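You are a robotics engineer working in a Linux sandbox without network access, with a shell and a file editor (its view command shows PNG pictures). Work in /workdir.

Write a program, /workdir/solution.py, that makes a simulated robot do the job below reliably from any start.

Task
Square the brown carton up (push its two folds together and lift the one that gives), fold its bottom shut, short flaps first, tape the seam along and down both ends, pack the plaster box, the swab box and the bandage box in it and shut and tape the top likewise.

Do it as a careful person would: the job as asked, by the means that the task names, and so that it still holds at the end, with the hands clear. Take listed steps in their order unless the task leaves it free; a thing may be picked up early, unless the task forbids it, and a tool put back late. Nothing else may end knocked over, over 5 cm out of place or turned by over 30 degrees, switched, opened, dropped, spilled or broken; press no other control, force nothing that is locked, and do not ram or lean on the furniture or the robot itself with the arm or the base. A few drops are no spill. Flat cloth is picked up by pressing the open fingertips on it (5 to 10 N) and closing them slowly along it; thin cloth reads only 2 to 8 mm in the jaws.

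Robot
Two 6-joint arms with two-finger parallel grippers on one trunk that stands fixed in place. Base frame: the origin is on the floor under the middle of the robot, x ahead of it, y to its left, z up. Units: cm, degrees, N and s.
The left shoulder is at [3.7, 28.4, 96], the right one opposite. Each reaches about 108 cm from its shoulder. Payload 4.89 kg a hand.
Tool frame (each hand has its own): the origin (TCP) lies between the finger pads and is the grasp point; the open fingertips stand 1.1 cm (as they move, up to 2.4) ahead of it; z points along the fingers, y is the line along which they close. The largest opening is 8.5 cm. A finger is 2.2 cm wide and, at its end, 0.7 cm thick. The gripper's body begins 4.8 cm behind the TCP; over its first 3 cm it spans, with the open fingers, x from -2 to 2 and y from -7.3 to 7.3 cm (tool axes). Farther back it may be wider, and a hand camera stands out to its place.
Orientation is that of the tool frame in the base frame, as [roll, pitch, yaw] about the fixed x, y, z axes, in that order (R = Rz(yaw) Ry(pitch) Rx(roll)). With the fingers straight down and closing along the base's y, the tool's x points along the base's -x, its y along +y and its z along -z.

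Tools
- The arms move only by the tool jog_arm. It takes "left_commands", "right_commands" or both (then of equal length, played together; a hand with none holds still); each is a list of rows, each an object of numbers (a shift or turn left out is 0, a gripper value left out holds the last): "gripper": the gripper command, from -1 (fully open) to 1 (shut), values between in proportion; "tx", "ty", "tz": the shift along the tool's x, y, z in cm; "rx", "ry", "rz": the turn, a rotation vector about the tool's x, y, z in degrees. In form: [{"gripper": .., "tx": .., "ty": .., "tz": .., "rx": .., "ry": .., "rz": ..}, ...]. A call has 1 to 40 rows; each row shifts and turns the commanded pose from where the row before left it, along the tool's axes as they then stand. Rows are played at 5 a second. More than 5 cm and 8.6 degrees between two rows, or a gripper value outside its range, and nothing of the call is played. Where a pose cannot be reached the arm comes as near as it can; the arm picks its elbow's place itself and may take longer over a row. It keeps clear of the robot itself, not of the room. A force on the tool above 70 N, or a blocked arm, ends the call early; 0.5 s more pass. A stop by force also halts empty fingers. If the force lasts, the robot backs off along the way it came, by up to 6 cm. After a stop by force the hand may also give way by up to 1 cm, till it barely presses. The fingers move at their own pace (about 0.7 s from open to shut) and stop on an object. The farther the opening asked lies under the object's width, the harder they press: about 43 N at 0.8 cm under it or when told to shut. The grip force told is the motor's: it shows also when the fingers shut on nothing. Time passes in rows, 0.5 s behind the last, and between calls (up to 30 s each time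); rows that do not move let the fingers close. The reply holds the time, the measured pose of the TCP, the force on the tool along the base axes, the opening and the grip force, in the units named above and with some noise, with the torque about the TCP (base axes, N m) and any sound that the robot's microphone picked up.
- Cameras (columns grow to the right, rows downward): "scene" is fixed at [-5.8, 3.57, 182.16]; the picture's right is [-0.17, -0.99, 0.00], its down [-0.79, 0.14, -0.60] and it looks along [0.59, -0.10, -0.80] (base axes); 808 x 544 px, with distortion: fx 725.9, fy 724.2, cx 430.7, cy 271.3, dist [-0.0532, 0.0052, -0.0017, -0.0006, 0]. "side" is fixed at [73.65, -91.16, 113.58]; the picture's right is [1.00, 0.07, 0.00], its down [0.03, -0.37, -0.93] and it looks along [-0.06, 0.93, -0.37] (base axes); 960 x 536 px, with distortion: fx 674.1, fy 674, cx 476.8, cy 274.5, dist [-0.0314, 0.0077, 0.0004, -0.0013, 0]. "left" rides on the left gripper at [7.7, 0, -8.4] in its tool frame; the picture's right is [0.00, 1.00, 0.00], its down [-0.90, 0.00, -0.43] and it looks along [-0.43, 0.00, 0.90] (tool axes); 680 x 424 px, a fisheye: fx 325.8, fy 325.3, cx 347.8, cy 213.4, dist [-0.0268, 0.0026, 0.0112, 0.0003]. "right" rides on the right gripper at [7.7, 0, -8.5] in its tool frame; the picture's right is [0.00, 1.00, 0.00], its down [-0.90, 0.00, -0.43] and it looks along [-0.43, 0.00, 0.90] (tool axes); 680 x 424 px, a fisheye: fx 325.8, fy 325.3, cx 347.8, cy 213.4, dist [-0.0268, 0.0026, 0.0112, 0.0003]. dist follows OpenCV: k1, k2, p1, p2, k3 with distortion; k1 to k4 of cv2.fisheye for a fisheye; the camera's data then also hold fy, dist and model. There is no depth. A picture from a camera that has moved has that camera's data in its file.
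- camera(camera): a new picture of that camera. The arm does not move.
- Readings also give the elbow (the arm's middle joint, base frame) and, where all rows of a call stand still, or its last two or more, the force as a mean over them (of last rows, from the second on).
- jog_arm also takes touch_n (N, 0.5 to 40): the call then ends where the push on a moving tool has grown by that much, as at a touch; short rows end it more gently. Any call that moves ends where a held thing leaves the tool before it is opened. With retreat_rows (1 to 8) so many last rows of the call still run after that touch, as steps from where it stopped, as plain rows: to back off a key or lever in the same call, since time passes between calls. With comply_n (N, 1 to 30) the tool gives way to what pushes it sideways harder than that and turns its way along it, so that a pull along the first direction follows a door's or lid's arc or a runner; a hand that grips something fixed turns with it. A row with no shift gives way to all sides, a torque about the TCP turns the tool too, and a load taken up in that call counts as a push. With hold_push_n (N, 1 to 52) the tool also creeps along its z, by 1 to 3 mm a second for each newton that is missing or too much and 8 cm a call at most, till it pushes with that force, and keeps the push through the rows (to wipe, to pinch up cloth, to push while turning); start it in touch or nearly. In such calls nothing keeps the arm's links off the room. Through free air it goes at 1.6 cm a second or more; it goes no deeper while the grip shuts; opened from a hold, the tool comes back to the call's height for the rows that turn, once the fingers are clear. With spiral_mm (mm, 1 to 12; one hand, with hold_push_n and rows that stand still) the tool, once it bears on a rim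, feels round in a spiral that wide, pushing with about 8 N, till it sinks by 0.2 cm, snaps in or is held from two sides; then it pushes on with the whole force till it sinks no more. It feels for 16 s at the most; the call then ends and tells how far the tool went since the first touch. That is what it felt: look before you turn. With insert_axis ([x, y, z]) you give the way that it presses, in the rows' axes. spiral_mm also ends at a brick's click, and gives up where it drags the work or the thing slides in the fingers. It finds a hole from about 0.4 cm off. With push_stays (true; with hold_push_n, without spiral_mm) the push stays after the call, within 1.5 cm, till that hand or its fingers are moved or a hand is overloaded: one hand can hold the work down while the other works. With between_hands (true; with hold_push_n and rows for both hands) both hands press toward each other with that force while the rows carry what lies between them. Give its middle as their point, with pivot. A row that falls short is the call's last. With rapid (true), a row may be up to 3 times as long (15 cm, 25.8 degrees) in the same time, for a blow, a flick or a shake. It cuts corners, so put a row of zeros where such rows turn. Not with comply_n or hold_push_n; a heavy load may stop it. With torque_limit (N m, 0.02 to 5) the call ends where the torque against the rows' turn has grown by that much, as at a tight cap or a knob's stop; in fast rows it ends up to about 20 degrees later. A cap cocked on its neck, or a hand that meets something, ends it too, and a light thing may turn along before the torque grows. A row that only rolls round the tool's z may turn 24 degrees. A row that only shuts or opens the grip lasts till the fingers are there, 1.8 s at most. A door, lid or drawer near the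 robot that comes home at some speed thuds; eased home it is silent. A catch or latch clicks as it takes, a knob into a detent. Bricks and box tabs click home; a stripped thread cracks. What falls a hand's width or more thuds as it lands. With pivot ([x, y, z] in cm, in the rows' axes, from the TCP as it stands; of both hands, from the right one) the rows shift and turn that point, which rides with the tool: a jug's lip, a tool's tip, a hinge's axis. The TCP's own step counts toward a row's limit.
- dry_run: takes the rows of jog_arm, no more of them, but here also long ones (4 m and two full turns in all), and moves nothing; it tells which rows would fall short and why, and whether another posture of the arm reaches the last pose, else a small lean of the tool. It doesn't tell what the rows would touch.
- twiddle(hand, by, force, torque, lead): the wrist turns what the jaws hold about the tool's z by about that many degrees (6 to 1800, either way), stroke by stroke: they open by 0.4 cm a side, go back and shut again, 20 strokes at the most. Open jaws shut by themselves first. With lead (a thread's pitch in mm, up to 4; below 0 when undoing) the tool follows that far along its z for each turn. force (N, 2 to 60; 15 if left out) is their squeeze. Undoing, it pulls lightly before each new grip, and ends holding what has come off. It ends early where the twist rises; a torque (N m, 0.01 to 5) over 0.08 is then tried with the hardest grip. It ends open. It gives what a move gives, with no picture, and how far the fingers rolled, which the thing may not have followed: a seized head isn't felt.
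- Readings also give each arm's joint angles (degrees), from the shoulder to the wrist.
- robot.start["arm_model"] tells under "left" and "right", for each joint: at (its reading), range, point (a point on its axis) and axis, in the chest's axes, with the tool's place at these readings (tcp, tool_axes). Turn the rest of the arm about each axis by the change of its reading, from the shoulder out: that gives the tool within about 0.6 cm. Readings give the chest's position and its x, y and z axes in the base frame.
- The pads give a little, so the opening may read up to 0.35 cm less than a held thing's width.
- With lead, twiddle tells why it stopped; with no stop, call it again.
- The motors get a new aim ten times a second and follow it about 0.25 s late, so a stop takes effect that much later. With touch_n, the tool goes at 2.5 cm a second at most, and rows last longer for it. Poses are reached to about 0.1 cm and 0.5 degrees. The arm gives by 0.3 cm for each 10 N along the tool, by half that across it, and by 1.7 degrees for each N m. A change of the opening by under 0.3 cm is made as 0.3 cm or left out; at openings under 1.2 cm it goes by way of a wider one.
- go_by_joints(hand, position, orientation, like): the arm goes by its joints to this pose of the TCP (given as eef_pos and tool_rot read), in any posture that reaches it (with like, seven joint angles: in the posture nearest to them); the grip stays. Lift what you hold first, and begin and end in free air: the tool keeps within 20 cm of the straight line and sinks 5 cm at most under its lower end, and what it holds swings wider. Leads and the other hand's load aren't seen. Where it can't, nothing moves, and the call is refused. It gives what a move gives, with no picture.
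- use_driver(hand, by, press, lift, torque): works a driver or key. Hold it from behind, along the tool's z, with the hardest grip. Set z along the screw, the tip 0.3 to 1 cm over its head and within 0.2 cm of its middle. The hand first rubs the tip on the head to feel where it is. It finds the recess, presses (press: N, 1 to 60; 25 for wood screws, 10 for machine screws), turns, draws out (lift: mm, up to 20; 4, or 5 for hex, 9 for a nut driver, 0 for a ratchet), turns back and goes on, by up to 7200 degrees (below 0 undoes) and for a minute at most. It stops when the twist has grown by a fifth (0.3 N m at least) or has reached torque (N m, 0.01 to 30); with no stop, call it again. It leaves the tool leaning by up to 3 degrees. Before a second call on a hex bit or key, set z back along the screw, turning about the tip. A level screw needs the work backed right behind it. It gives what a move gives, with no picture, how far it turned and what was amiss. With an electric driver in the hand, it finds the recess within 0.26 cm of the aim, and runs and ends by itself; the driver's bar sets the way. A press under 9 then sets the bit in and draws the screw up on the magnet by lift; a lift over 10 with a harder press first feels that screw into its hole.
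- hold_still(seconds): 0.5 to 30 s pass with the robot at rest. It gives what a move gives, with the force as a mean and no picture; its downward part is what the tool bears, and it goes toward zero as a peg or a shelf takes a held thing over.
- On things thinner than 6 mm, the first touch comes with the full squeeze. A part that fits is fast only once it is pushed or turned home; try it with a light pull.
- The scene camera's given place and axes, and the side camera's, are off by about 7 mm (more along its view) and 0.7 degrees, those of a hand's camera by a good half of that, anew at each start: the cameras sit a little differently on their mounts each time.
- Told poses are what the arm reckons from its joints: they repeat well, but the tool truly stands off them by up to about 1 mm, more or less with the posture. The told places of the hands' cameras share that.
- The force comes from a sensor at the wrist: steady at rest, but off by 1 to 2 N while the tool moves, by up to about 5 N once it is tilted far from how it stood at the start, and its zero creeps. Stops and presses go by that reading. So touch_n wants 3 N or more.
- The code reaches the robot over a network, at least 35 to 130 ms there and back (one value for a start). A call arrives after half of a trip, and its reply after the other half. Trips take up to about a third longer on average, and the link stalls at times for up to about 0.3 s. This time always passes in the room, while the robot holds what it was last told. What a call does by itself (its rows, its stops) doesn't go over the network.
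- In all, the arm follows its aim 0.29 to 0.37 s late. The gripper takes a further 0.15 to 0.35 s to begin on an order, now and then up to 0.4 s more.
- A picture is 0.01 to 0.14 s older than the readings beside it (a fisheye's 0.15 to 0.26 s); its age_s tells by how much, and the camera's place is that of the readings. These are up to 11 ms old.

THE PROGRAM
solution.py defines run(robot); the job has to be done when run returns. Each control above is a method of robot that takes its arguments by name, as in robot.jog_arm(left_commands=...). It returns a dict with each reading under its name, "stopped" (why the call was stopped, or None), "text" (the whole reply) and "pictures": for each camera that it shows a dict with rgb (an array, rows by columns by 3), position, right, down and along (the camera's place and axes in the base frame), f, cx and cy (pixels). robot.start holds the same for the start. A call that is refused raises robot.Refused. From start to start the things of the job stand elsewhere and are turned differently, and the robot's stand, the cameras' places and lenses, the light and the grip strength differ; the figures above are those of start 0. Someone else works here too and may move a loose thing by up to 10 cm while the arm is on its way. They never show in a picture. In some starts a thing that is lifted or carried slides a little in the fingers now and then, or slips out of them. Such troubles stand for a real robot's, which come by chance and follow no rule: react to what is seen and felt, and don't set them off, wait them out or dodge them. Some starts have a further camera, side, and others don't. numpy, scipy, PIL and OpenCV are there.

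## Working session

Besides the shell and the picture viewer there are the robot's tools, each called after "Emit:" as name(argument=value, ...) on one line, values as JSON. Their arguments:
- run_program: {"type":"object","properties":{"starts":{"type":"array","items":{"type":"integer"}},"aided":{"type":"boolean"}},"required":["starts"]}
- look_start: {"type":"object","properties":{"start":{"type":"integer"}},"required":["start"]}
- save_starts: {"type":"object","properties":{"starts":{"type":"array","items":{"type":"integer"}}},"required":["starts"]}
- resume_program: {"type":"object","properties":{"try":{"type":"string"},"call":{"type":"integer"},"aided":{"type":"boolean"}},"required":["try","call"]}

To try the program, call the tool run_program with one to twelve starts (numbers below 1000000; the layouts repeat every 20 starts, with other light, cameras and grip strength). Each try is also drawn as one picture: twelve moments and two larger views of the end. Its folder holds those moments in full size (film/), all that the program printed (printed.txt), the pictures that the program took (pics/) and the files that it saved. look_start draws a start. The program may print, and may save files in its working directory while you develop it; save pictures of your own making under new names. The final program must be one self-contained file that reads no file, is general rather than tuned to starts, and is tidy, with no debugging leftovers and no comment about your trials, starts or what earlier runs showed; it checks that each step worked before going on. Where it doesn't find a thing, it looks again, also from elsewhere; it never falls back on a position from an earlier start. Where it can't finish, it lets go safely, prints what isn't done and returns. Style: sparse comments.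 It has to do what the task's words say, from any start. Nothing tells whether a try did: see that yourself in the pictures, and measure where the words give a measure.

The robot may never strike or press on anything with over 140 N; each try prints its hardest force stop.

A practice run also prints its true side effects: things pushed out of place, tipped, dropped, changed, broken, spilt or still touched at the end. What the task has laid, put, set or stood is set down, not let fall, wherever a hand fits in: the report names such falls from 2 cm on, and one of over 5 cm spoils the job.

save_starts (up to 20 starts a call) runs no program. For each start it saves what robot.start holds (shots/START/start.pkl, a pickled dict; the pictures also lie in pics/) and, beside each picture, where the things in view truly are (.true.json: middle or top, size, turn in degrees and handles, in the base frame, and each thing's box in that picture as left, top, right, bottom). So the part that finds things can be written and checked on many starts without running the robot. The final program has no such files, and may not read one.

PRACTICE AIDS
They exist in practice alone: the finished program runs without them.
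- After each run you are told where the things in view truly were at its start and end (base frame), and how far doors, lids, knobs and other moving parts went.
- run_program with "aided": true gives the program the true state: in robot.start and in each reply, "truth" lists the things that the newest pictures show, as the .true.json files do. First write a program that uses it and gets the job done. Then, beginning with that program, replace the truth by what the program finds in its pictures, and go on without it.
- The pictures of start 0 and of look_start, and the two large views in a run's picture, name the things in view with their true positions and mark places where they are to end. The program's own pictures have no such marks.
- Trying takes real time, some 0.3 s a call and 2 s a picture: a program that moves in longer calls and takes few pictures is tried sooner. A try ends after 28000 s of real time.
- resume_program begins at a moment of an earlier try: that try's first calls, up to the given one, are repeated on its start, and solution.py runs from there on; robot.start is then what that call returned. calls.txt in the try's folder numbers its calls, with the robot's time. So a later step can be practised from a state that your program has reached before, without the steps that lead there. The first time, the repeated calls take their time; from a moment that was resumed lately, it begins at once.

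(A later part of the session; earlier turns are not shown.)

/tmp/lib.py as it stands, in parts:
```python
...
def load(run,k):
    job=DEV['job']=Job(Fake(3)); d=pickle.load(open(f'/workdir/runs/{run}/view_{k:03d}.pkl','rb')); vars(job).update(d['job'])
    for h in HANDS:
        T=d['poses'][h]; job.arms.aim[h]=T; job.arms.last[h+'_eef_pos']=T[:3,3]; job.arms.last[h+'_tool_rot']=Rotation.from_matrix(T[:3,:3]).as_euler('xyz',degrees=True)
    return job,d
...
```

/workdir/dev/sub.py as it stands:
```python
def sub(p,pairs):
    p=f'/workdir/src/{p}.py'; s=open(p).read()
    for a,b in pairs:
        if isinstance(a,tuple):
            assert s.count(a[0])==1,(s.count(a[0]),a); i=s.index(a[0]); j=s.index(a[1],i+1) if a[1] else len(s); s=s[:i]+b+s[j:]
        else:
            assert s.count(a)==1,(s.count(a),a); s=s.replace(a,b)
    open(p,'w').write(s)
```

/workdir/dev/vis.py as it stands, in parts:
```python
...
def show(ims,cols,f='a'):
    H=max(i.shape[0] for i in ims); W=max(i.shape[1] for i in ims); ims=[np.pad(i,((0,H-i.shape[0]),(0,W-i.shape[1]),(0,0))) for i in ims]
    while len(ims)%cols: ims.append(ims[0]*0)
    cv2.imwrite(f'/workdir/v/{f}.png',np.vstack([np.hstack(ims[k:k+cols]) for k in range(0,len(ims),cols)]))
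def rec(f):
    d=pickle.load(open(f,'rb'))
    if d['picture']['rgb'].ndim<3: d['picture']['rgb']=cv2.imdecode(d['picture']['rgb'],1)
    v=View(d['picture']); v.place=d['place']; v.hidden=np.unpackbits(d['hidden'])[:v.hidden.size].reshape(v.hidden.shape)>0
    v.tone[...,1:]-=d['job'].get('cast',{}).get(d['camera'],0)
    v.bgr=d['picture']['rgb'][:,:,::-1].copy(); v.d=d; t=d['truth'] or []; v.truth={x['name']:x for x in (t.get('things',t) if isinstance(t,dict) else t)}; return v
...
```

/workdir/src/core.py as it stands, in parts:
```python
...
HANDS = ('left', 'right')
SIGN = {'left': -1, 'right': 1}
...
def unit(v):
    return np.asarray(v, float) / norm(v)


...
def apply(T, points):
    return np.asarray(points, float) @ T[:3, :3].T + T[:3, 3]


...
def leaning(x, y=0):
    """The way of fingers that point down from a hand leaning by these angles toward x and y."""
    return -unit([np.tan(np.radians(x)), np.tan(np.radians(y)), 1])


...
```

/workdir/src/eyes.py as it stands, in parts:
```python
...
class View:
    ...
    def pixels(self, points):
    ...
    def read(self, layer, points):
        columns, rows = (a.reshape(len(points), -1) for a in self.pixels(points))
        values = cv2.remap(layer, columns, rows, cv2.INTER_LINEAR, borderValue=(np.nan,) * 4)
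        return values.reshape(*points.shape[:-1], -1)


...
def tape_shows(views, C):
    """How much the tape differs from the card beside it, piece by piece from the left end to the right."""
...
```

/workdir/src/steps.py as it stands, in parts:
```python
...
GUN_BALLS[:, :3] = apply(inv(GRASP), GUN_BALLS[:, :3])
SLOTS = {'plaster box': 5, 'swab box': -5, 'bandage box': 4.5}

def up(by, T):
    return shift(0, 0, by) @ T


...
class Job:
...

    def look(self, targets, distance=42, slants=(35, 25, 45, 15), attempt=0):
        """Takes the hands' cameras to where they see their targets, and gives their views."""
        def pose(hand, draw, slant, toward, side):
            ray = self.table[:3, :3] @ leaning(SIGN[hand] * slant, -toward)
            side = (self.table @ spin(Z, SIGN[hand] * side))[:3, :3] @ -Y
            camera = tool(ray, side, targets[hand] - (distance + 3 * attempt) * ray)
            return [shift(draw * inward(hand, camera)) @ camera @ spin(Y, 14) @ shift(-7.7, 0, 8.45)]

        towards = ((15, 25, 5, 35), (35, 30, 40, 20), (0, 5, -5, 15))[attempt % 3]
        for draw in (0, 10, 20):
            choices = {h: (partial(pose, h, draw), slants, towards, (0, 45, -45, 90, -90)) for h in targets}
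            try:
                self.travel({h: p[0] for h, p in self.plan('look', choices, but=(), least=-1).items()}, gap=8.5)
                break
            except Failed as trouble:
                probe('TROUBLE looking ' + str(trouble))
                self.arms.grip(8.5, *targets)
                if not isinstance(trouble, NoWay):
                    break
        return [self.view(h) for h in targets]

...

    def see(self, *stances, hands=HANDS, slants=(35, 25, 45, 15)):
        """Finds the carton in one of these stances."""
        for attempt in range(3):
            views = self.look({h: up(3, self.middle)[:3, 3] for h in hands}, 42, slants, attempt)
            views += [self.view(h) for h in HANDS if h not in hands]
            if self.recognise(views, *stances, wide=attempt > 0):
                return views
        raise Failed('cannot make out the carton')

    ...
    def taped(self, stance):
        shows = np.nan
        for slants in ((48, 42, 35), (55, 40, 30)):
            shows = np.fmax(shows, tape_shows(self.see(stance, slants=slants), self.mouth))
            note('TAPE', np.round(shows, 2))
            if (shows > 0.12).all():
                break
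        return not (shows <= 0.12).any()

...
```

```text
truly, at the end (base frame, cm): brown carton middle [77.3, -9.2, 77.0], turned -43.0 degrees; plaster box middle [75.8, -18.4, 74.3], turned 138.0 degrees; brown carton inside top [72.0, -14.8, 72.8], turned -43.0 degrees; swab box middle [68.5, -10.8, 74.6], turned -44.0 degrees; bandage box middle [75.4, -17.4, 77.7], turned 136.0 degrees; brown carton left top flap middle [66.6, -9.8, 81.4], turned to 90.0 degrees (shut 90.0, open 0.0); brown carton right top flap middle [77.4, -19.8, 81.4], turned to 90.0 degrees (shut 90.0, open 0.0); brown carton left wall middle [63.8, -7.1, 77.0], turned to 90.3 degrees (shut 90.0, open 0.0); brown carton right wall middle [80.2, -22.4, 77.0], turned to 90.3 degrees (shut 90.0, open 0.0); brown carton back top flap middle [69.3, -17.6, 81.8], turned to 90.0 degrees (shut 90.0, open 0.0); brown carton front top flap middle [74.7, -12.0, 81.8], turned to 90.3 degrees (shut 90.0, open 0.0); brown carton left bottom flap middle [66.6, -9.8, 72.5], turned to 89.7 degrees (shut 90.0, open 0.0); brown carton back wall middle [66.7, -20.3, 77.0], turned to 89.7 degrees (shut 90.0, open 0.0); brown carton right bottom flap middle [77.4, -19.8, 72.5], turned to 89.7 degrees (shut 90.0, open 0.0); brown carton back bottom flap middle [69.3, -17.6, 72.2], turned to 90.0 degrees (shut 90.0, open 0.0); brown carton front bottom flap middle [74.7, -12.0, 72.2], turned to 90.0 degrees (shut 90.0, open 0.0)
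truly, parts that move: brown carton left bottom flap turns from 90 (shut) to 0 (open) degrees: 0 at the start, 0 to 99.7 on the way, 89.7 at the end; brown carton front bottom flap turns from 90 (shut) to 0 (open) degrees: 0 at the start, 0 to 90.7 on the way, 90 at the end; brown carton back bottom flap turns from 90 (shut) to 0 (open) degrees: 0 at the start, 0 to 90.3 on the way, 90 at the end; brown carton right bottom flap turns from 90 (shut) to 0 (open) degrees: -0 at the start, -0 to 98.5 on the way, 89.7 at the end; brown carton left wall turns from 90 (shut) to 0 (open) degrees: 2 at the start, 2 to 134.5 on the way, 90.3 at the end; brown carton back wall turns from 90 (shut) to 0 (open) degrees: 178 at the start, 45.5 to 178 on the way, 89.7 at the end; brown carton right wall turns from 90 (shut) to 0 (open) degrees: 2 at the start, 2 to 134.5 on the way, 90.3 at the end; brown carton left top flap turns from 90 (shut) to 0 (open) degrees: 0 at the start, 0 to 97.3 on the way, 90 at the end
The carton is packed, and taped at both ends.
632.3 shut

start 1018: the program ran to its end; ended at 654 s after 278 calls; force stops 0; side effects: none; picture: runs/070_start1018/film.png
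truly, at the start (base frame, cm): brown carton middle [75.6, -10.6, 72.2], turned -45.0 degrees; plaster box middle [52.7, 2.5, 73.6], turned -45.0 degrees; brown carton inside top [72.7, -13.6, 79.8], turned -45.0 degrees; swab box middle [59.5, 10.3, 73.9], turned 141.0 degrees; bandage box middle [63.1, 19.7, 73.8], turned -144.0 degrees; brown carton left bottom flap middle [67.3, -14.0, 72.8], turned to 0.0 degrees (shut 90.0, open 0.0); brown carton front bottom flap middle [69.5, -16.7, 72.2], turned to 0.0 degrees (shut 90.0, open 0.0); brown carton back bottom flap middle [80.1, -27.3, 73.1], turned to 0.0 degrees (shut 90.0, open 0.0); brown carton left wall middle [73.1, -8.1, 72.8], turned to 2.0 degrees (shut 90.0, open 0.0); brown carton left top flap middle [79.0, -2.3, 72.8], turned to 0.0 degrees (shut 90.0, open 0.0); brown carton right bottom flap middle [82.9, -29.5, 72.4], turned to -0.0 degrees (shut 90.0, open 0.0); brown carton back wall middle [86.2, -21.2, 73.1], turned to 178.0 degrees (shut 90.0, open 0.0); brown carton right wall middle [88.7, -23.7, 72.4], turned to 2.0 degrees (shut 90.0, open 0.0); brown carton front top flap middle [81.7, -4.5, 72.2], turned to 0.0 degrees (shut 90.0, open 0.0); brown carton back top flap middle [92.3, -15.1, 73.1], turned to 0.0 degrees (shut 90.0, open 0.0); call unit cover middle [63.4, 8.7, 53.2], turned -45.0 degrees
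truly, at the end (base frame, cm): brown carton middle [76.7, -9.4, 77.0], turned -42.0 degrees; plaster box middle [75.5, -18.7, 74.3], turned -41.0 degrees; brown carton inside top [71.6, -15.1, 72.8], turned -42.0 degrees; swab box middle [68.1, -11.6, 74.6], turned 138.0 degrees; bandage box middle [75.5, -18.5, 77.7], turned 138.0 degrees; brown carton left top flap middle [66.4, -10.3, 81.4], turned to 90.0 degrees (shut 90.0, open 0.0); brown carton right top flap middle [77.2, -20.4, 81.4], turned to 90.0 degrees (shut 90.0, open 0.0); brown carton left wall middle [63.5, -7.9, 77.0], turned to 87.5 degrees (shut 90.0, open 0.0); brown carton back top flap middle [69.5, -18.4, 81.8], turned to 89.9 degrees (shut 90.0, open 0.0); brown carton right wall middle [80.1, -22.8, 77.0], turned to 87.5 degrees (shut 90.0, open 0.0); brown carton front top flap middle [74.2, -12.2, 81.8], turned to 90.3 degrees (shut 90.0, open 0.0); brown carton back wall middle [66.9, -21.2, 77.0], turned to 92.5 degrees (shut 90.0, open 0.0); brown carton left bottom flap middle [66.4, -10.3, 72.5], turned to 89.7 degrees (shut 90.0, open 0.0); brown carton right bottom flap middle [77.2, -20.4, 72.5], turned to 89.7 degrees (shut 90.0, open 0.0); brown carton back bottom flap middle [69.5, -18.4, 72.2], turned to 90.0 degrees (shut 90.0, open 0.0); brown carton front bottom flap middle [74.2, -12.2, 72.2], turned to 90.0 degrees (shut 90.0, open 0.0)
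truly, parts that move: brown carton left bottom flap turns from 90 (shut) to 0 (open) degrees: 0 at the start, 0 to 99.5 on the way, 89.7 at the end; brown carton front bottom flap turns from 90 (shut) to 0 (open) degrees: 0 at the start, -1.4 to 90.6 on the way, 90 at the end; brown carton back bottom flap turns from 90 (shut) to 0 (open) degrees: 0 at the start, -1.5 to 90.3 on the way, 90 at the end; brown carton left wall turns from 90 (shut) to 0 (open) degrees: 2 at the start, 2 to 133.9 on the way, 87.5 at the end; brown carton left top flap turns from 90 (shut) to 0 (open) degrees: 0 at the start, 0 to 96.9 on the way, 90 at the end; brown carton right bottom flap turns from 90 (shut) to 0 (open) degrees: -0 at the start, -0 to 97.8 on the way, 89.7 at the end; brown carton back wall turns from 90 (shut) to 0 (open) degrees: 178 at the start, 46.1 to 178 on the way, 92.5 at the end; brown carton right wall turns from 90 (shut) to 0 (open) degrees: 2 at the start, 2 to 133.9 on the way, 87.5 at the end
The carton is packed, and taped at both ends.
653.8 shut
```

```bash
cd /workdir
mkdir -p good070; cp src/core.py src/eyes.py src/steps.py good070/; cat > dev/brief.sh <<'E'
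#!/bin/bash
for d in /workdir/runs/$1_start*; do echo "== ${d##*start}"; grep -E "TROUBLE|dragged|DROP|skew|^TAPE|short .*reach|shifted" $d/log.txt | python3 -c "
import sys,re
o=[]
for l in sys.stdin:
    if l.startswith('TAPE'):
        v=[float(x) for x in re.findall(r'-?\d+\.\d*',l)]; o.append('T%.2f'%min(v) if v else 'T?')
    else: o.append(l.split('|')[0][:130].rstrip())
print('  '+'; '.join(o))
"; done
E
chmod +x dev/brief.sh; dev/brief.sh 070
```

```text
== 1003
  [gun shifted] t=223.2 stopped in row 10 (right hand): the force on the tool changed by as much as was asked; the commanded pose no; T0.40; T0.27; T0.40; T0.28
== 1004
  T0.33; [plaster box dragged] t=360.8; T0.36
== 1008
  T0.35; T0.37
== 1009
  [gun shifted] t=230.2 stopped in row 10 (right hand): the force on the tool changed by as much as was asked; the commanded pose no; T0.37; T0.31
== 1015
  T0.29; T0.32
== 1018
  T0.36; [swab box dragged] t=415.0; T0.37
== 1023
  [gun shifted] t=215.4 stopped in row 11 (right hand): the force on the tool changed by as much as was asked; the commanded pose no; skew 2; T0.40; T0.23; T0.40; T0.40
== 1043
  [gun shifted] t=214.9 stopped in row 11 (right hand): the force on the tool changed by as much as was asked; the commanded pose no; skew 2; T0.41; T0.25; T0.40; T0.40
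== 1063
  [gun shifted] t=213.3 stopped in row 10 (right hand): the force on the tool changed by as much as was asked; the commanded pose no; T0.40; T0.09; T0.40; T0.07; T0.40; T0.40; T0.40; T0.40
== 1083
  [gun shifted] t=226.3 stopped in row 11 (right hand): the force on the tool changed by as much as was asked; the commanded pose no; skew 2; T0.40; T0.40; skew 4; T0.39; T0.23
```

```bash
cd /workdir; grep -A1 -E "^TAPE|^\[wall 1" runs/070_start1063/log.txt | grep -vE "^SEE|^--|rolled|STATE|plan|^\[front|^push" | cut -c1-210 | head -24; sed -n '/^def tape_shows/,$p' src/eyes.py | head -32; grep -n "SEE #2[0-9] carton" runs/070_start1063/log.txt | cut -c1-140
```

```text
[wall 12.05 1.25 8.0N [11.67 -0.01 -4.54]] t=249.9  rip | l [-5.77  0.06 18.74] F [ 1.  -2.5 19.7] g 8.76 | r [10.97 -0.03 31.74] F [ 7.6  3.1 -2.7] g 2.25
TAPE [0.41 0.42 0.41 0.4  0.43 0.4  0.4  0.4  0.4  0.4  0.41 0.41 0.41 0.41 0.41 0.41 0.41 0.41 0.41 0.41 0.41 0.41 0.41 0.41 0.41 0.41 0.41 0.41 0.41 0.42 0.42 0.42  nan  nan  nan  nan  nan]
    moved red tape gun [ -0.6 -28.5 -31.9] tilt 0 t None
TAPE [0.41 0.42 0.41 0.4  0.43 0.41 0.41 0.41 0.41 0.41 0.41 0.41 0.41 0.42 0.42 0.42 0.42 0.42 0.42 0.41 0.41 0.41 0.41 0.41 0.41 0.41 0.41 0.41 0.41 0.42 0.42 0.42 0.13 0.09 0.11 0.13 0.09]
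[wall 12.51 1.25 7.7N [12.29 -0.07 -4.51]] t=374.8  rip | l [-3.37 -0.14 18.83] F [ 0.3 -2.  20.5] g 8.57 | r [11.52 -0.05 31.77] F [ 7.5  3.7 -2.5] g 2.21
TAPE [0.4  0.4  0.4  0.41 0.44 0.41 0.41 0.41 0.41 0.41 0.41 0.42 0.41 0.41 0.41 0.42 0.42 0.42 0.42 0.41 0.41 0.41 0.41 0.42 0.42 0.41 0.42 0.42 0.42 0.42 0.42 0.42  nan  nan  nan  nan  nan]
    moved red tape gun [ -0.8 -29.2 -31.9] tilt 0 t None
TAPE [0.4  0.4  0.4  0.41 0.44 0.41 0.41 0.41 0.41 0.41 0.42 0.42 0.42 0.42 0.42 0.42 0.42 0.42 0.42 0.42 0.41 0.41 0.42 0.42 0.42 0.42 0.42 0.42 0.42 0.42 0.42 0.42 0.14 0.07 0.08  nan  nan]
[wall 12.28 1.25 8.3N [12.04  0.11 -4.45]] t=524.2  rip | l [-3.64 -0.36 18.86] F [ 0.5 -1.4 20.4] g 8.57 | r [11.19  0.03 31.82] F [ 8.3  3.7 -0.9] g 2.25
TAPE [0.4  0.42 0.4  0.41 0.44 0.4  0.41 0.41 0.41 0.41 0.41 0.41 0.41 0.41 0.41 0.41 0.41 0.41 0.41 0.41 0.41 0.41 0.41 0.41 0.41 0.41 0.41 0.41 0.41 0.41 0.42 0.42  nan  nan  nan  nan  nan]
    moved red tape gun [  0.3 -30.6 -32. ] tilt 0 t None
TAPE [0.4  0.42 0.4  0.41 0.44 0.41 0.41 0.41 0.41 0.41 0.41 0.41 0.42 0.42 0.42 0.42 0.42 0.42 0.42 0.42 0.42 0.42 0.42 0.42 0.42 0.41 0.41 0.41 0.41 0.41 0.42 0.42  nan  nan  nan  nan  nan]
[wall 12.05 1.25 8.1N [11.81 -0.04 -4.54]] t=919.1  rip | l [-4.85 -0.   11.36] F [ 1.5 -4.8 20.7] g 8.67 | r [11.01 -0.03 24.59] F [ 8.5  3.9 -1.5] g 2.21
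TAPE [0.43 0.4  0.4  0.41 0.45 0.4  0.4  0.4  0.4  0.41 0.41 0.41 0.41 0.41 0.41 0.42 0.42 0.42 0.42 0.42 0.42 0.42 0.42 0.42 0.42 0.42 0.42 0.42 0.41 0.41 0.41 0.43  nan  nan  nan  nan  nan]
TAPE [0.43 0.4  0.4  0.41 0.45 0.41 0.41 0.41 0.41 0.41 0.41 0.41 0.42 0.42 0.42 0.42 0.42 0.42 0.42 0.42 0.42 0.42 0.42 0.42 0.42 0.42 0.42 0.42 0.41 0.41 0.41 0.43  nan  nan  nan  nan  nan]
def tape_shows(views, C):
    """How much the tape differs from the card beside it, piece by piece from the left end to the right."""
    down = np.linspace(-1.1, -4.1, 5)
    pieces = [*[(-11.35, z, -X) for z in down[::-1]], *[(u, BOARD, Z) for u in np.linspace(-10, 10, 27)],
              *[(11.35, z, X) for z in down]]
    shows = np.full(len(pieces), np.nan)
    for view in views:
        layer = view.layer(view.tone, 1)
        for k, (u, z, normal) in enumerate(pieces):
            points = apply(C, [[(u, v, z) for v in side] for side in ((-1.4, -0.5, 0.5, 1.4), (-4.4, -3.5, 3.5, 4.4))])
            if unit(view.place - points[0, 0]) @ C[:3, :3] @ normal > 0.2:
                weights = (0, 0.5, 0.5) if normal[2] else (1, 3, 0)
                shows[k] = np.fmax(shows[k], np.subtract(*view.read(layer, points).mean(1)) @ weights)
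    return shows


def tube(angle):
    """The edges of the carton that lies on a long wall, with this angle between its walls."""
    along, out = np.array([cos(angle), 0, sin(angle)]), np.array([-sin(angle), 0, cos(angle)])
    corners = [BOARD * Z + s * LONG / 2 * X + t * SHORT * along for s, t in ((-1, 0), (1, 0), (1, 1), (-1, 1))]
    normals, end, lines = [-Z, -out, Z, out], (DEEP / 2 + FLAP) * Y, []
    for k in range(4):
        a, b = (corners[i % 4] + BOARD * normals[k] for i in (k, k + 1))
        corner = corners[k] + BOARD * unit(normals[k] + normals[k - 1])
        lines += [(a + s * end, b + s * end, normals[k], s * Y) for s in (-1, 1)]
        lines.append((corner - end, corner + end, normals[k], normals[k - 1]))
    return edges(lines, 3)


def find_tube(views, guess, wide):
    grid = ((15, 15, 28), (1.5, 1.5, 4)) if wide else ((10, 4, 9), (1, 1, 3))
    found = [(*fit(views, tube(a), guess, *grid, fine=0.5, keep=4 + 8 * wide), a) for a in range(12, 112, 5)]
56:SEE #22 carton at [ -5.7 -13. ] 46 err [ 0.87 -0.3 ] 0.1 [('capped', 0.58)] capped 90 backB=90 backT=2 frontB=90 leftB=90 rightB=90 right
59:SEE #24 carton at [ -5.7 -13.1] 46 err [ 0.75 -0.36] -0.8 [('capped', 0.55)] capped 90 backB=90 backT=2 frontB=90 leftB=90 rightB=90 righ
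63:SEE #26 carton at [ -6.7 -13.4] 45 err [-0.12  0.15] -1.4 [('capped', 0.49)] capped 90 backB=90 frontB=90 leftB=90 rightB=90 rightW=91
64:SEE #26 carton at [ -6.5 -13.6] 47 err [-0.13 -0.2 ] 0.9 0 seam 0 backB=90 frontB=90 leftB=90 rightB=90 rightW=91
```

```bash
cd /workdir; cat > /tmp/v1.py <<'E'
exec(open('/workdir/dev/vis.py').read())
import glob
ims=[]
for run in sorted(glob.glob('/workdir/runs/0[67]*_start*3')):
    name=run.split('/')[-1]
    if int(name.split('start')[1])%20!=3 or name[:3] not in ('068','069','070'): continue
    t=open(run+'/log.txt').read().split('\n')
    for i,l in enumerate(t):
        if l.startswith('TAPE'):
            k=int([x for x in t[:i] if x.startswith('SEE') and 'carton' in x][-1].split()[1][1:])
            nxt=rec(f'{run}/view_{k+1:03d}.pkl') if glob.glob(f'{run}/view_{k+1:03d}.pkl') else None
            v=rec(f'{run}/view_{k:03d}.pkl'); C=(nxt or v).d['job']['mouth']
            s=tape_shows([v],C)[-5:]; c=unit(v.place-apply(C,(11.35,0,-2.5)))@C[:3,0]
            if np.isfinite(s).any(): print(name,k,v.d['camera'],'cos %.2f'%c,s)
            if name=='070_start1063' and k in (24,) or name=='070_start1003' and np.isfinite(s).any() and len(ims)<1:
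                u,w=v.pixels(apply(C,[(11.35,0,-2.5)])); u,w=int(u[0]),int(w[0]); im=np.pad(v.bgr,((80,80),(110,110),(0,0)))[w:w+160,u:u+220]; ims.append(cv2.resize(im,None,fx=2,fy=2))
show(ims,2)
E
python3 /tmp/v1.py
```

```text
068_start403 23 right cos 0.20 [-0.12 -0.1  -0.08 -0.08   nan]
068_start403 54 right cos 0.20 [ 0.03  0.01 -0.    0.06  0.22]
068_start403 63 right cos 0.21 [ 0.02 -0.   -0.01  0.04  0.21]
068_start403 72 right cos 0.21 [ 0.03  0.   -0.01  0.02  0.17]
068_start403 81 right cos 0.21 [ 0.03 -0.01 -0.02  0.03  0.21]
068_start403 90 right cos 0.25 [0.02 0.03 0.   0.06 0.24]
068_start423 23 right cos 0.20 [-0.06 -0.08   nan   nan   nan]
068_start463 23 right cos 0.20 [-0.02 -0.04 -0.03 -0.     nan]
068_start463 32 right cos 0.22 [-0.17 -0.12 -0.12 -0.1  -0.08]
068_start463 71 right cos 0.21 [0.3  0.27 0.28 0.3  0.33]
069_start3 24 right cos 0.21 [-0.23 -0.17 -0.21 -0.23 -0.16]
070_start1003 54 right cos 0.20 [0.29 0.27 0.28 0.29 0.3 ]
070_start1063 24 right cos 0.21 [0.13 0.09 0.11 0.13 0.09]
070_start1063 34 right cos 0.23 [ 0.24  0.04 -0.08 -0.24 -0.37]
070_start1083 54 right cos 0.22 [0.23 0.27 0.3  0.33 0.37]
```

View /workdir/v/a.png

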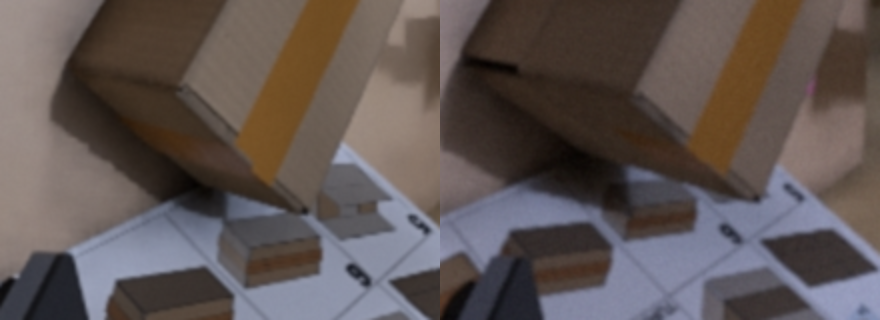

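```bash
cd /workdir; python3 - <<'E'
exec(open('/workdir/dev/sub.py').read())
sub('steps',[
("def look(self, targets, distance=42, slants=(35, 25, 45, 15), attempt=0):","def look(self, targets, distance=42, slants=(35, 25, 45, 15), attempt=0, behind=0):"),
("leaning(SIGN[hand] * slant, -toward)","leaning(SIGN[hand] * slant, behind - toward)"),
("def see(self, *stances, hands=HANDS, slants=(35, 25, 45, 15)):","def see(self, *stances, hands=HANDS, slants=(35, 25, 45, 15), behind=0):"),
("for h in hands}, 42, slants, attempt)","for h in hands}, 42, slants, attempt, behind)"),
("""        for slants in ((48, 42, 35), (55, 40, 30)):
            shows = np.fmax(shows, tape_shows(self.see(stance, slants=slants), self.mouth))
""","""        for slants, behind in ((48, 42, 35), 0), ((55, 48, 40), 30):
            shows = np.fmax(shows, tape_shows(self.see(stance, slants=slants, behind=behind), self.mouth))
"""),
])
sub('eyes',[("@ normal > 0.2:","@ normal > 0.27:")])
E
cat > /tmp/b6.py <<'E'
exec(open('/tmp/lib.py').read())
import re
for run in sorted(glob.glob('/workdir/runs/070*'))[:7]+sorted(glob.glob('/workdir/runs/069*'))[:2]:
    name=run.split('/')[-1]; t=open(run+'/log.txt').read().split('\n')
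    ks=[int([x for x in t[:i] if x.startswith('SEE') and 'carton' in x][-1].split()[1][1:]) for i,l in enumerate(t) if l.startswith('TAPE')]
    for k in (ks[0],ks[-1]):
        job,d=load(name,k); job.view=lambda h:None; out=[]
        for slants,behind in ((48,42,35),0),((55,48,40),30):
            job.look({h: up(3, job.middle)[:3, 3] for h in HANDS},42,slants,0,behind)
            cs=[unit(apply(job.arms.pose(h),(7.7,0,-8.45))-apply(job.mouth,(SIGN[h]*11.35,0,-2.5)))@job.mouth[:3,0]*SIGN[h] for h in HANDS]
            out.append(f'{job.merits[-1]:.2f} {[job.picks[h][:2] for h in HANDS]} cos {np.round(cs,2)}')
        print(name[4:],job.stance,*out)
E
python3 /tmp/b6.py
```

```text
start1003 capped 1.00 [(48, 15), (48, 15)] cos [0.03 0.36] 1.00 [(55, 15), (55, 15)] cos [0.2  0.47]
start1003 shut 1.00 [(48, 15), (48, 15)] cos [-0.04  0.17] 1.00 [(55, 15), (55, 15)] cos [0.21 0.48]
start1004 capped 1.00 [(48, 15), (48, 25)] cos [ 0.37 -0.13] 1.00 [(55, 15), (55, 35)] cos [0.67 0.68]
start1004 shut 1.00 [(48, 15), (48, 15)] cos [ 0.34 -0.09] 1.00 [(55, 15), (48, 25)] cos [0.67 0.56]
start1008 capped 1.00 [(48, 15), (48, 15)] cos [ 0.45 -0.12] 0.86 [(55, 15), (40, 35)] cos [0.66 0.43]
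start1008 shut 1.00 [(48, 15), (48, 25)] cos [ 0.4  -0.06] 1.00 [(55, 15), (48, 35)] cos [0.68 0.57]
start1009 capped 1.00 [(48, 15), (48, 35)] cos [ 0.66 -0.32] -0.63 [(55, 15), (40, 35)] cos [0.67 0.43]
start1009 shut 1.00 [(48, 15), (48, 15)] cos [ 0.6  -0.24] 0.40 [(55, 15), (40, 35)] cos [0.68 0.43]
start1015 capped 1.00 [(48, 15), (48, 35)] cos [ 0.63 -0.29] -0.64 [(55, 15), (40, 35)] cos [0.67 0.43]
start1015 shut 1.00 [(48, 15), (48, 15)] cos [ 0.53 -0.29] 0.33 [(55, 15), (40, 35)] cos [0.66 0.43]
start1018 capped 1.00 [(48, 15), (48, 35)] cos [ 0.63 -0.28] -0.50 [(55, 15), (40, 35)] cos [0.68 0.43]
start1018 shut 1.00 [(48, 15), (48, 15)] cos [ 0.53 -0.32] 0.47 [(55, 15), (40, 35)] cos [0.66 0.42]
start1023 capped 1.00 [(48, 15), (48, 15)] cos [0.04 0.39] 1.00 [(55, 15), (55, 15)] cos [0.22 0.49]
start1023 shut 1.00 [(48, 15), (48, 15)] cos [-0.06  0.17] 1.00 [(55, 15), (55, 15)] cos [0.19 0.46]
start0 capped 1.00 [(48, 15), (48, 15)] cos [ 0.52 -0.27] 0.90 [(55, 15), (40, 35)] cos [0.66 0.43]
start0 shut 1.00 [(48, 15), (48, 25)] cos [ 0.39 -0.29] 1.00 [(55, 15), (40, 35)] cos [0.63 0.41]
start10 capped 1.00 [(48, 15), (48, 25)] cos [0.26 0.1 ] 1.00 [(55, 15), (48, 35)] cos [0.66 0.57]
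start10 shut 1.00 [(48, 15), (48, 15)] cos [0.19 0.13] 1.00 [(55, 15), (55, 35)] cos [0.67 0.68]
```

```bash
cd /workdir; python3 - <<'E'
exec(open('/workdir/dev/sub.py').read())
sub('steps',[
("slants=(35, 25, 45, 15), attempt=0, behind=0):","slants=SLANTS, attempt=0, towards=TOWARDS):"),
("leaning(SIGN[hand] * slant, behind - toward)","leaning(SIGN[hand] * slant, -toward)"),
("towards = ((15, 25, 5, 35), (35, 30, 40, 20)","towards = (towards, (35, 30, 40, 20)"),
("hands=HANDS, slants=(35, 25, 45, 15), behind=0):","hands=HANDS, slants=SLANTS, towards=TOWARDS):"),
("42, slants, attempt, behind)","42, slants, attempt, towards)"),
("""        for slants, behind in ((48, 42, 35), 0), ((55, 48, 40), 30):
            shows = np.fmax(shows, tape_shows(self.see(stance, slants=slants, behind=behind), self.mouth))
""","""        for slants, towards in ((48, 42, 35), TOWARDS), ((55, 48, 40), (-15, -5, 5, 15, 25)):
            shows = np.fmax(shows, tape_shows(self.see(stance, slants=slants, towards=towards), self.mouth))
"""),
("SLOTS = {","SLANTS, TOWARDS = (35, 25, 45, 15), (15, 25, 5, 35)\nSLOTS = {"),
])
E
sed -i 's/for slants,behind in .*/for slants,behind in ((48,42,35),TOWARDS),((48,42,35),TOWARDS),((55,48,40),(-15,-5,5,15,25)):/; s/print(name\[4:\],job.stance,\*out)/print(name[4:],job.stance,*out[1:])/' /tmp/b6.py; python3 /tmp/b6.py; timeout 550 python3 dev/sim.py 3 9 15 | cut -c1-330
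```

```text
start1003 capped 1.00 [(48, 15), (48, 15)] cos [0.42 0.12] 1.00 [(55, -15), (55, -15)] cos [0.2  0.47]
start1003 shut 1.00 [(48, 15), (48, 15)] cos [0.43 0.12] 1.00 [(55, -15), (55, -15)] cos [0.21 0.48]
start1004 capped 1.00 [(48, 15), (48, 25)] cos [0.55 0.52] 1.00 [(55, -15), (55, 5)] cos [0.67 0.68]
start1004 shut 1.00 [(48, 15), (48, 15)] cos [0.55 0.56] 1.00 [(55, -15), (55, 5)] cos [0.67 0.68]
start1008 capped 1.00 [(48, 15), (48, 15)] cos [0.55 0.55] 1.00 [(55, -15), (48, 15)] cos [0.66 0.55]
start1008 shut 1.00 [(48, 15), (48, 25)] cos [0.54 0.54] 1.00 [(55, -15), (55, 15)] cos [0.68 0.68]
start1009 capped 1.00 [(48, 15), (48, 35)] cos [0.54 0.49] 1.00 [(55, -15), (40, 15)] cos [0.67 0.42]
start1009 shut 1.00 [(48, 15), (48, 15)] cos [0.53 0.57] 1.00 [(55, -15), (48, 15)] cos [0.68 0.57]
start1015 capped 1.00 [(48, 15), (48, 35)] cos [0.54 0.49] 1.00 [(55, -15), (40, 15)] cos [0.67 0.42]
start1015 shut 1.00 [(48, 15), (48, 15)] cos [0.56 0.55] 1.00 [(55, -15), (48, 15)] cos [0.66 0.55]
start1018 capped 1.00 [(48, 15), (48, 35)] cos [0.54 0.49] 1.00 [(55, -15), (40, 15)] cos [0.68 0.42]
start1018 shut 1.00 [(48, 15), (48, 15)] cos [0.56 0.54] 1.00 [(55, -15), (48, 15)] cos [0.66 0.54]
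start1023 capped 1.00 [(48, 15), (48, 15)] cos [0.44 0.14] 1.00 [(55, -15), (55, -15)] cos [0.22 0.49]
start1023 shut 1.00 [(48, 15), (48, 15)] cos [0.41 0.11] 1.00 [(55, -15), (55, -15)] cos [0.19 0.46]
start0 capped 1.00 [(48, 15), (48, 15)] cos [0.55 0.55] 1.00 [(55, -15), (48, 15)] cos [0.66 0.55]
start0 shut 1.00 [(48, 15), (48, 25)] cos [0.57 0.46] 1.00 [(55, -15), (48, 25)] cos [0.63 0.46]
start10 capped 1.00 [(48, 15), (48, 25)] cos [0.55 0.52] 1.00 [(55, -15), (55, 15)] cos [0.66 0.66]
start10 shut 1.00 [(48, 15), (48, 15)] cos [0.55 0.55] 1.00 [(55, -15), (55, 5)] cos [0.67 0.68]
3 rows 2170 ease 1.28 0.25 room 0.9 0.9 apart 3.6 | ROOM [ 6.4 -2.1] 0.46 | ROOM None 0.66 | PLACE 0.16 [ -8.  -14.4] 48 | route -0.84 | take the gun -0.77  | take the gun -0.77  | take the gun -0.28  | take the gun -2.03  | take the gun -1.44  | take the gun 0.38  | route -0.35 | hold the carton from behind 0.33  | route -0.26 
9 rows 2184 ease 0.52 0.56 room 2.9 2.0 apart 3.3 | ROOM [-6.4 -1.9] 0.74 | ROOM None 0.94 | PLACE 0.4 [ -8.  -20.1] 0 | take the gun -0.26  | take the gun -0.26  | take the gun -0.56 
15 rows 2040 ease 0.78 1.06 room 4.4 2.1 apart 4.5 | ROOM [-3.  -0.4] 0.6 | ROOM None 0.8 | PLACE 0.38 [-11.  -20.1] 0
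```

```bash
cd /workdir
python3 dev/wrap.py; python3 final.py; grep -nE "note\(|probe\(|report\(|record\(|sys\.|heard" solution.py; python3 -m pyflakes solution.py 2>&1 | head; grep -n "#" solution.py | grep -v -- "-----" ; python3 -c "import solution"
```

```text
1905 lines; longest 120
python3.13: No module named pyflakes
554:# The carton's bulk, how far the middle of that lies from the middle of its walls, and how high the latter is.
832:        # Its outline is much like that of its neighbours in the turn, but only here is the top plain card.
1312:        # Leans and rolls at which only the fingertips touch the wall.
1699:        # Where the wrist would run out of roll, the gun ends its run a little askew.
```

Emit:
run_program(starts=[483,480,481,482,485,486,487,490,493,496,497,499])

```text
start 483: the program ran to its end; ended at 698 s after 306 calls; force stops 0; side effects: none; picture: runs/071_start483/film.png
truly, at the start (base frame, cm): brown carton middle [40.9, -14.1, 72.2], turned -99.0 degrees; plaster box middle [31.5, 13.5, 73.6], turned -103.0 degrees; brown carton inside top [36.8, -13.4, 79.8], turned -99.0 degrees; swab box middle [41.6, 7.4, 73.9], turned -87.0 degrees; bandage box middle [52.6, 12.3, 73.8], turned 164.0 degrees; carton leaflet middle [64.5, -23.2, 85.3], turned -90.0 degrees; brown carton back top flap middle [47.1, -30.2, 73.1], turned to 0.0 degrees (shut 90.0, open 0.0); brown carton right top flap middle [46.2, -33.6, 72.4], turned to -0.0 degrees (shut 90.0, open 0.0); brown carton front top flap middle [49.5, -15.4, 72.2], turned to 0.0 degrees (shut 90.0, open 0.0); brown carton back wall middle [38.6, -28.9, 73.1], turned to 178.0 degrees (shut 90.0, open 0.0); brown carton right wall middle [38.1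, -32.4, 72.4], turned to 2.0 degrees (shut 90.0, open 0.0); red tape gun middle [50.3, -56.7, 74.9], turned -9.0 degrees; brown carton left top flap middle [49.6, -11.9, 72.8], turned to 0.0 degrees (shut 90.0, open 0.0); brown carton left wall middle [41.5, -10.6, 72.8], turned to 2.0 degrees (shut 90.0, open 0.0); brown carton back bottom flap middle [30.1, -27.6, 73.1], turned to 0.0 degrees (shut 90.0, open 0.0); brown carton right bottom flap middle [29.9, -31.1, 72.4], turned to -0.0 degrees (shut 90.0, open 0.0)
truly, at the end (base frame, cm): brown carton middle [47.2, -9.5, 77.0], turned -42.0 degrees; plaster box middle [45.8, -18.6, 74.3], turned 138.0 degrees; brown carton inside top [42.1, -15.2, 72.8], turned -42.0 degrees; swab box middle [38.5, -12.0, 74.6], turned 138.0 degrees; bandage box middle [45.6, -18.3, 77.7], turned 138.0 degrees; brown carton right top flap middle [47.5, -20.1, 81.4], turned to 90.0 degrees (shut 90.0, open 0.0); carton leaflet middle [65.0, -23.2, 85.3], turned -91.0 degrees; brown carton right wall middle [50.3, -22.7, 77.0], turned to 90.7 degrees (shut 90.0, open 0.0); brown carton front top flap middle [44.6, -12.4, 81.8], turned to 90.3 degrees (shut 90.0, open 0.0); red tape gun middle [52.9, -57.4, 74.9], turned -10.0 degrees; brown carton back top flap middle [39.3, -18.0, 81.8], turned to 90.1 degrees (shut 90.0, open 0.0); brown carton left top flap middle [36.5, -10.3, 81.4], turned to 90.0 degrees (shut 90.0, open 0.0); brown carton back wall middle [36.8, -20.8, 77.0], turned to 89.3 degrees (shut 90.0, open 0.0); brown carton right bottom flap middle [47.5, -20.1, 72.5], turned to 89.7 degrees (shut 90.0, open 0.0); brown carton left wall middle [33.7, -7.7, 77.0], turned to 90.7 degrees (shut 90.0, open 0.0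); brown carton front bottom flap middle [44.6, -12.4, 72.2], turned to 90.0 degrees (shut 90.0, open 0.0)
truly, parts that move: brown carton back top flap turns from 90 (shut) to 0 (open) degrees: 0 at the start, -39.8 to 90.7 on the way, 90.1 at the end; brown carton right top flap turns from 90 (shut) to 0 (open) degrees: -0 at the start, -0 to 95.7 on the way, 90 at the end; brown carton front top flap turns from 90 (shut) to 0 (open) degrees: 0 at the start, -36.3 to 90.3 on the way, 90.3 at the end; brown carton back wall turns from 90 (shut) to 0 (open) degrees: 178 at the start, 45.1 to 178 on the way, 89.3 at the end; brown carton right wall turns from 90 (shut) to 0 (open) degrees: 2 at the start, 2 to 134.9 on the way, 90.7 at the end; brown carton left top flap turns from 90 (shut) to 0 (open) degrees: 0 at the start, 0 to 97.4 on the way, 90 at the end; brown carton left wall turns from 90 (shut) to 0 (open) degrees: 2 at the start, 2 to 134.9 on the way, 90.7 at the end; brown carton back bottom flap turns from 90 (shut) to 0 (open) degrees: 0 at the start, -4 to 90.3 on the way, 90 at the end
The carton is packed, and taped at both ends.

start 480: the program ran to its end; ended at 624 s after 267 calls; force stops 0; side effects: none; picture: runs/071_start480/film.png
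truly, at the start (base frame, cm): brown carton middle [72.1, -14.2, 72.2], turned -45.0 degrees; plaster box middle [44.4, -0.7, 73.6], turned 177.0 degrees; brown carton inside top [69.1, -17.1, 79.8], turned -45.0 degrees; swab box middle [53.0, 6.9, 73.9], turned -32.0 degrees; bandage box middle [67.6, 12.2, 73.8], turned -40.0 degrees; brown carton front bottom flap middle [66.0, -20.3, 72.2], turned to 0.0 degrees (shut 90.0, open 0.0); brown carton left bottom flap middle [63.8, -17.5, 72.8], turned to 0.0 degrees (shut 90.0, open 0.0); brown carton back bottom flap middle [76.6, -30.9, 73.1], turned to 0.0 degrees (shut 90.0, open 0.0); brown carton right bottom flap middle [79.3, -33.1, 72.4], turned to -0.0 degrees (shut 90.0, open 0.0); brown carton left wall middle [69.6, -11.7, 72.8], turned to 2.0 degrees (shut 90.0, open 0.0); brown carton back wall middle [82.7, -24.8, 73.1], turned to 178.0 degrees (shut 90.0, open 0.0); brown carton right wall middle [85.2, -27.3, 72.4], turned to 2.0 degrees (shut 90.0, open 0.0); brown carton left top flap middle [75.4, -5.9, 72.8], turned to 0.0 degrees (shut 90.0, open 0.0); brown carton front top flap middle [78.2, -8.1, 72.2], turned to 0.0 degrees (shut 90.0, open 0.0); brown carton back top flap middle [88.8, -18.7, 73.1], turned to 0.0 degrees (shut 90.0, open 0.0); brown carton right top flap middle [91.0, -21.4, 72.4], turned to -0.0 degrees (shut 90.0, open 0.0)
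truly, at the end (base frame, cm): brown carton middle [71.2, -12.3, 77.0], turned -48.0 degrees; plaster box middle [69.4, -21.2, 74.3], turned 133.0 degrees; brown carton inside top [65.5, -17.5, 72.8], turned -48.0 degrees; swab box middle [62.6, -13.9, 74.6], turned 131.0 degrees; bandage box middle [68.9, -21.0, 77.7], turned -48.0 degrees; brown carton left top flap middle [60.7, -12.0, 81.4], turned to 90.0 degrees (shut 90.0, open 0.0); brown carton right top flap middle [70.5, -23.1, 81.4], turned to 90.0 degrees (shut 90.0, open 0.0); brown carton left wall middle [58.1, -9.2, 77.0], turned to 89.1 degrees (shut 90.0, open 0.0); brown carton right wall middle [73.0, -25.9, 77.0], turned to 89.1 degrees (shut 90.0, open 0.0); brown carton back top flap middle [62.8, -20.2, 81.8], turned to 90.1 degrees (shut 90.0, open 0.0); brown carton front top flap middle [68.4, -14.9, 81.8], turned to 90.3 degrees (shut 90.0, open 0.0); brown carton left bottom flap middle [60.7, -12.0, 72.5], turned to 89.7 degrees (shut 90.0, open 0.0); brown carton back wall middle [59.9, -22.8, 77.0], turned to 90.9 degrees (shut 90.0, open 0.0); brown carton right bottom flap middle [70.5, -23.1, 72.5], turned to 89.7 degrees (shut 90.0, open 0.0); brown carton back bottom flap middle [62.8, -20.2, 72.2], turned to 90.0 degrees (shut 90.0, open 0.0); brown carton front bottom flap middle [68.4, -14.9, 72.2], turned to 90.0 degrees (shut 90.0, open 0.0)
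truly, parts that move: brown carton front bottom flap turns from 90 (shut) to 0 (open) degrees: 0 at the start, -1.4 to 90.5 on the way, 90 at the end; brown carton left bottom flap turns from 90 (shut) to 0 (open) degrees: 0 at the start, 0 to 99.6 on the way, 89.7 at the end; brown carton back bottom flap turns from 90 (shut) to 0 (open) degrees: 0 at the start, -1.5 to 90.3 on the way, 90 at the end; brown carton right bottom flap turns from 90 (shut) to 0 (open) degrees: -0 at the start, -0 to 92.4 on the way, 89.7 at the end; brown carton left wall turns from 90 (shut) to 0 (open) degrees: 2 at the start, 2 to 134.7 on the way, 89.1 at the end; brown carton back wall turns from 90 (shut) to 0 (open) degrees: 178 at the start, 45.3 to 178 on the way, 90.9 at the end; brown carton right wall turns from 90 (shut) to 0 (open) degrees: 2 at the start, 2 to 134.7 on the way, 89.1 at the end; brown carton left top flap turns from 90 (shut) to 0 (open) degrees: 0 at the start, 0 to 97.4 on the way, 90 at the end
The carton is packed, and taped at both ends.

start 481: the program ran to its end; ended at 621 s after 283 calls; force stops 0; side effects: none; picture: runs/071_start481/film.png
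truly, at the start (base frame, cm): brown carton middle [52.7, -5.6, 72.2], turned -51.0 degrees; plaster box middle [29.4, 8.2, 73.6], turned 31.0 degrees; brown carton inside top [49.4, -8.2, 79.8], turned -51.0 degrees; swab box middle [42.2, 13.5, 73.9], turned 50.0 degrees; bandage box middle [49.4, 22.9, 73.8], turned 48.0 degrees; brown carton back bottom flap middle [55.3, -22.7, 73.1], turned to 0.0 degrees (shut 90.0, open 0.0); brown carton back wall middle [62.0, -17.3, 73.1], turned to 178.0 degrees (shut 90.0, open 0.0); brown carton right bottom flap middle [57.8, -25.2, 72.4], turned to -0.0 degrees (shut 90.0, open 0.0); brown carton front bottom flap middle [45.9, -11.0, 72.2], turned to 0.0 degrees (shut 90.0, open 0.0); brown carton right wall middle [64.2, -20.1, 72.4], turned to 2.0 degrees (shut 90.0, open 0.0); brown carton left bottom flap middle [44.1, -8.0, 72.8], turned to 0.0 degrees (shut 90.0, open 0.0); brown carton left wall middle [50.5, -2.8, 72.8], turned to 2.0 degrees (shut 90.0, open 0.0); brown carton back top flap middle [68.8, -11.9, 73.1], turned to 0.0 degrees (shut 90.0, open 0.0); brown carton right top flap middle [70.7, -14.9, 72.4], turned to -0.0 degrees (shut 90.0, open 0.0); brown carton front top flap middle [59.4, -0.2, 72.2], turned to 0.0 degrees (shut 90.0, open 0.0); brown carton left top flap middle [57.0, 2.3, 72.8], turned to 0.0 degrees (shut 90.0, open 0.0)
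truly, at the end (base frame, cm): brown carton middle [62.3, -6.3, 77.0], turned -35.0 degrees; plaster box middle [61.9, -16.3, 74.3], turned -37.0 degrees; brown carton inside top [57.9, -12.6, 72.8], turned -35.0 degrees; swab box middle [53.9, -9.6, 74.6], turned 143.0 degrees; bandage box middle [61.9, -15.5, 77.7], turned -34.0 degrees; brown carton left top flap middle [51.6, -8.3, 81.4], turned to 90.0 degrees (shut 90.0, open 0.0); brown carton right top flap middle [63.8, -16.6, 81.4], turned to 90.0 degrees (shut 90.0, open 0.0); brown carton left wall middle [48.6, -6.0, 77.0], turned to 91.4 degrees (shut 90.0, open 0.0); brown carton right wall middle [66.8, -18.9, 77.0], turned to 91.4 degrees (shut 90.0, open 0.0); brown carton front top flap middle [60.1, -9.4, 81.8], turned to 90.3 degrees (shut 90.0, open 0.0); brown carton back top flap middle [55.3, -15.5, 81.8], turned to 90.1 degrees (shut 90.0, open 0.0); brown carton left bottom flap middle [51.6, -8.3, 72.5], turned to 89.7 degrees (shut 90.0, open 0.0); brown carton back wall middle [53.1, -18.6, 77.0], turned to 88.6 degrees (shut 90.0, open 0.0); brown carton right bottom flap middle [63.8, -16.6, 72.5], turned to 89.7 degrees (shut 90.0, open 0.0); brown carton front bottom flap middle [60.1, -9.4, 72.2], turned to 90.0 degrees (shut 90.0, open 0.0); brown carton back bottom flap middle [55.3, -15.5, 72.2], turned to 90.0 degrees (shut 90.0, open 0.0)
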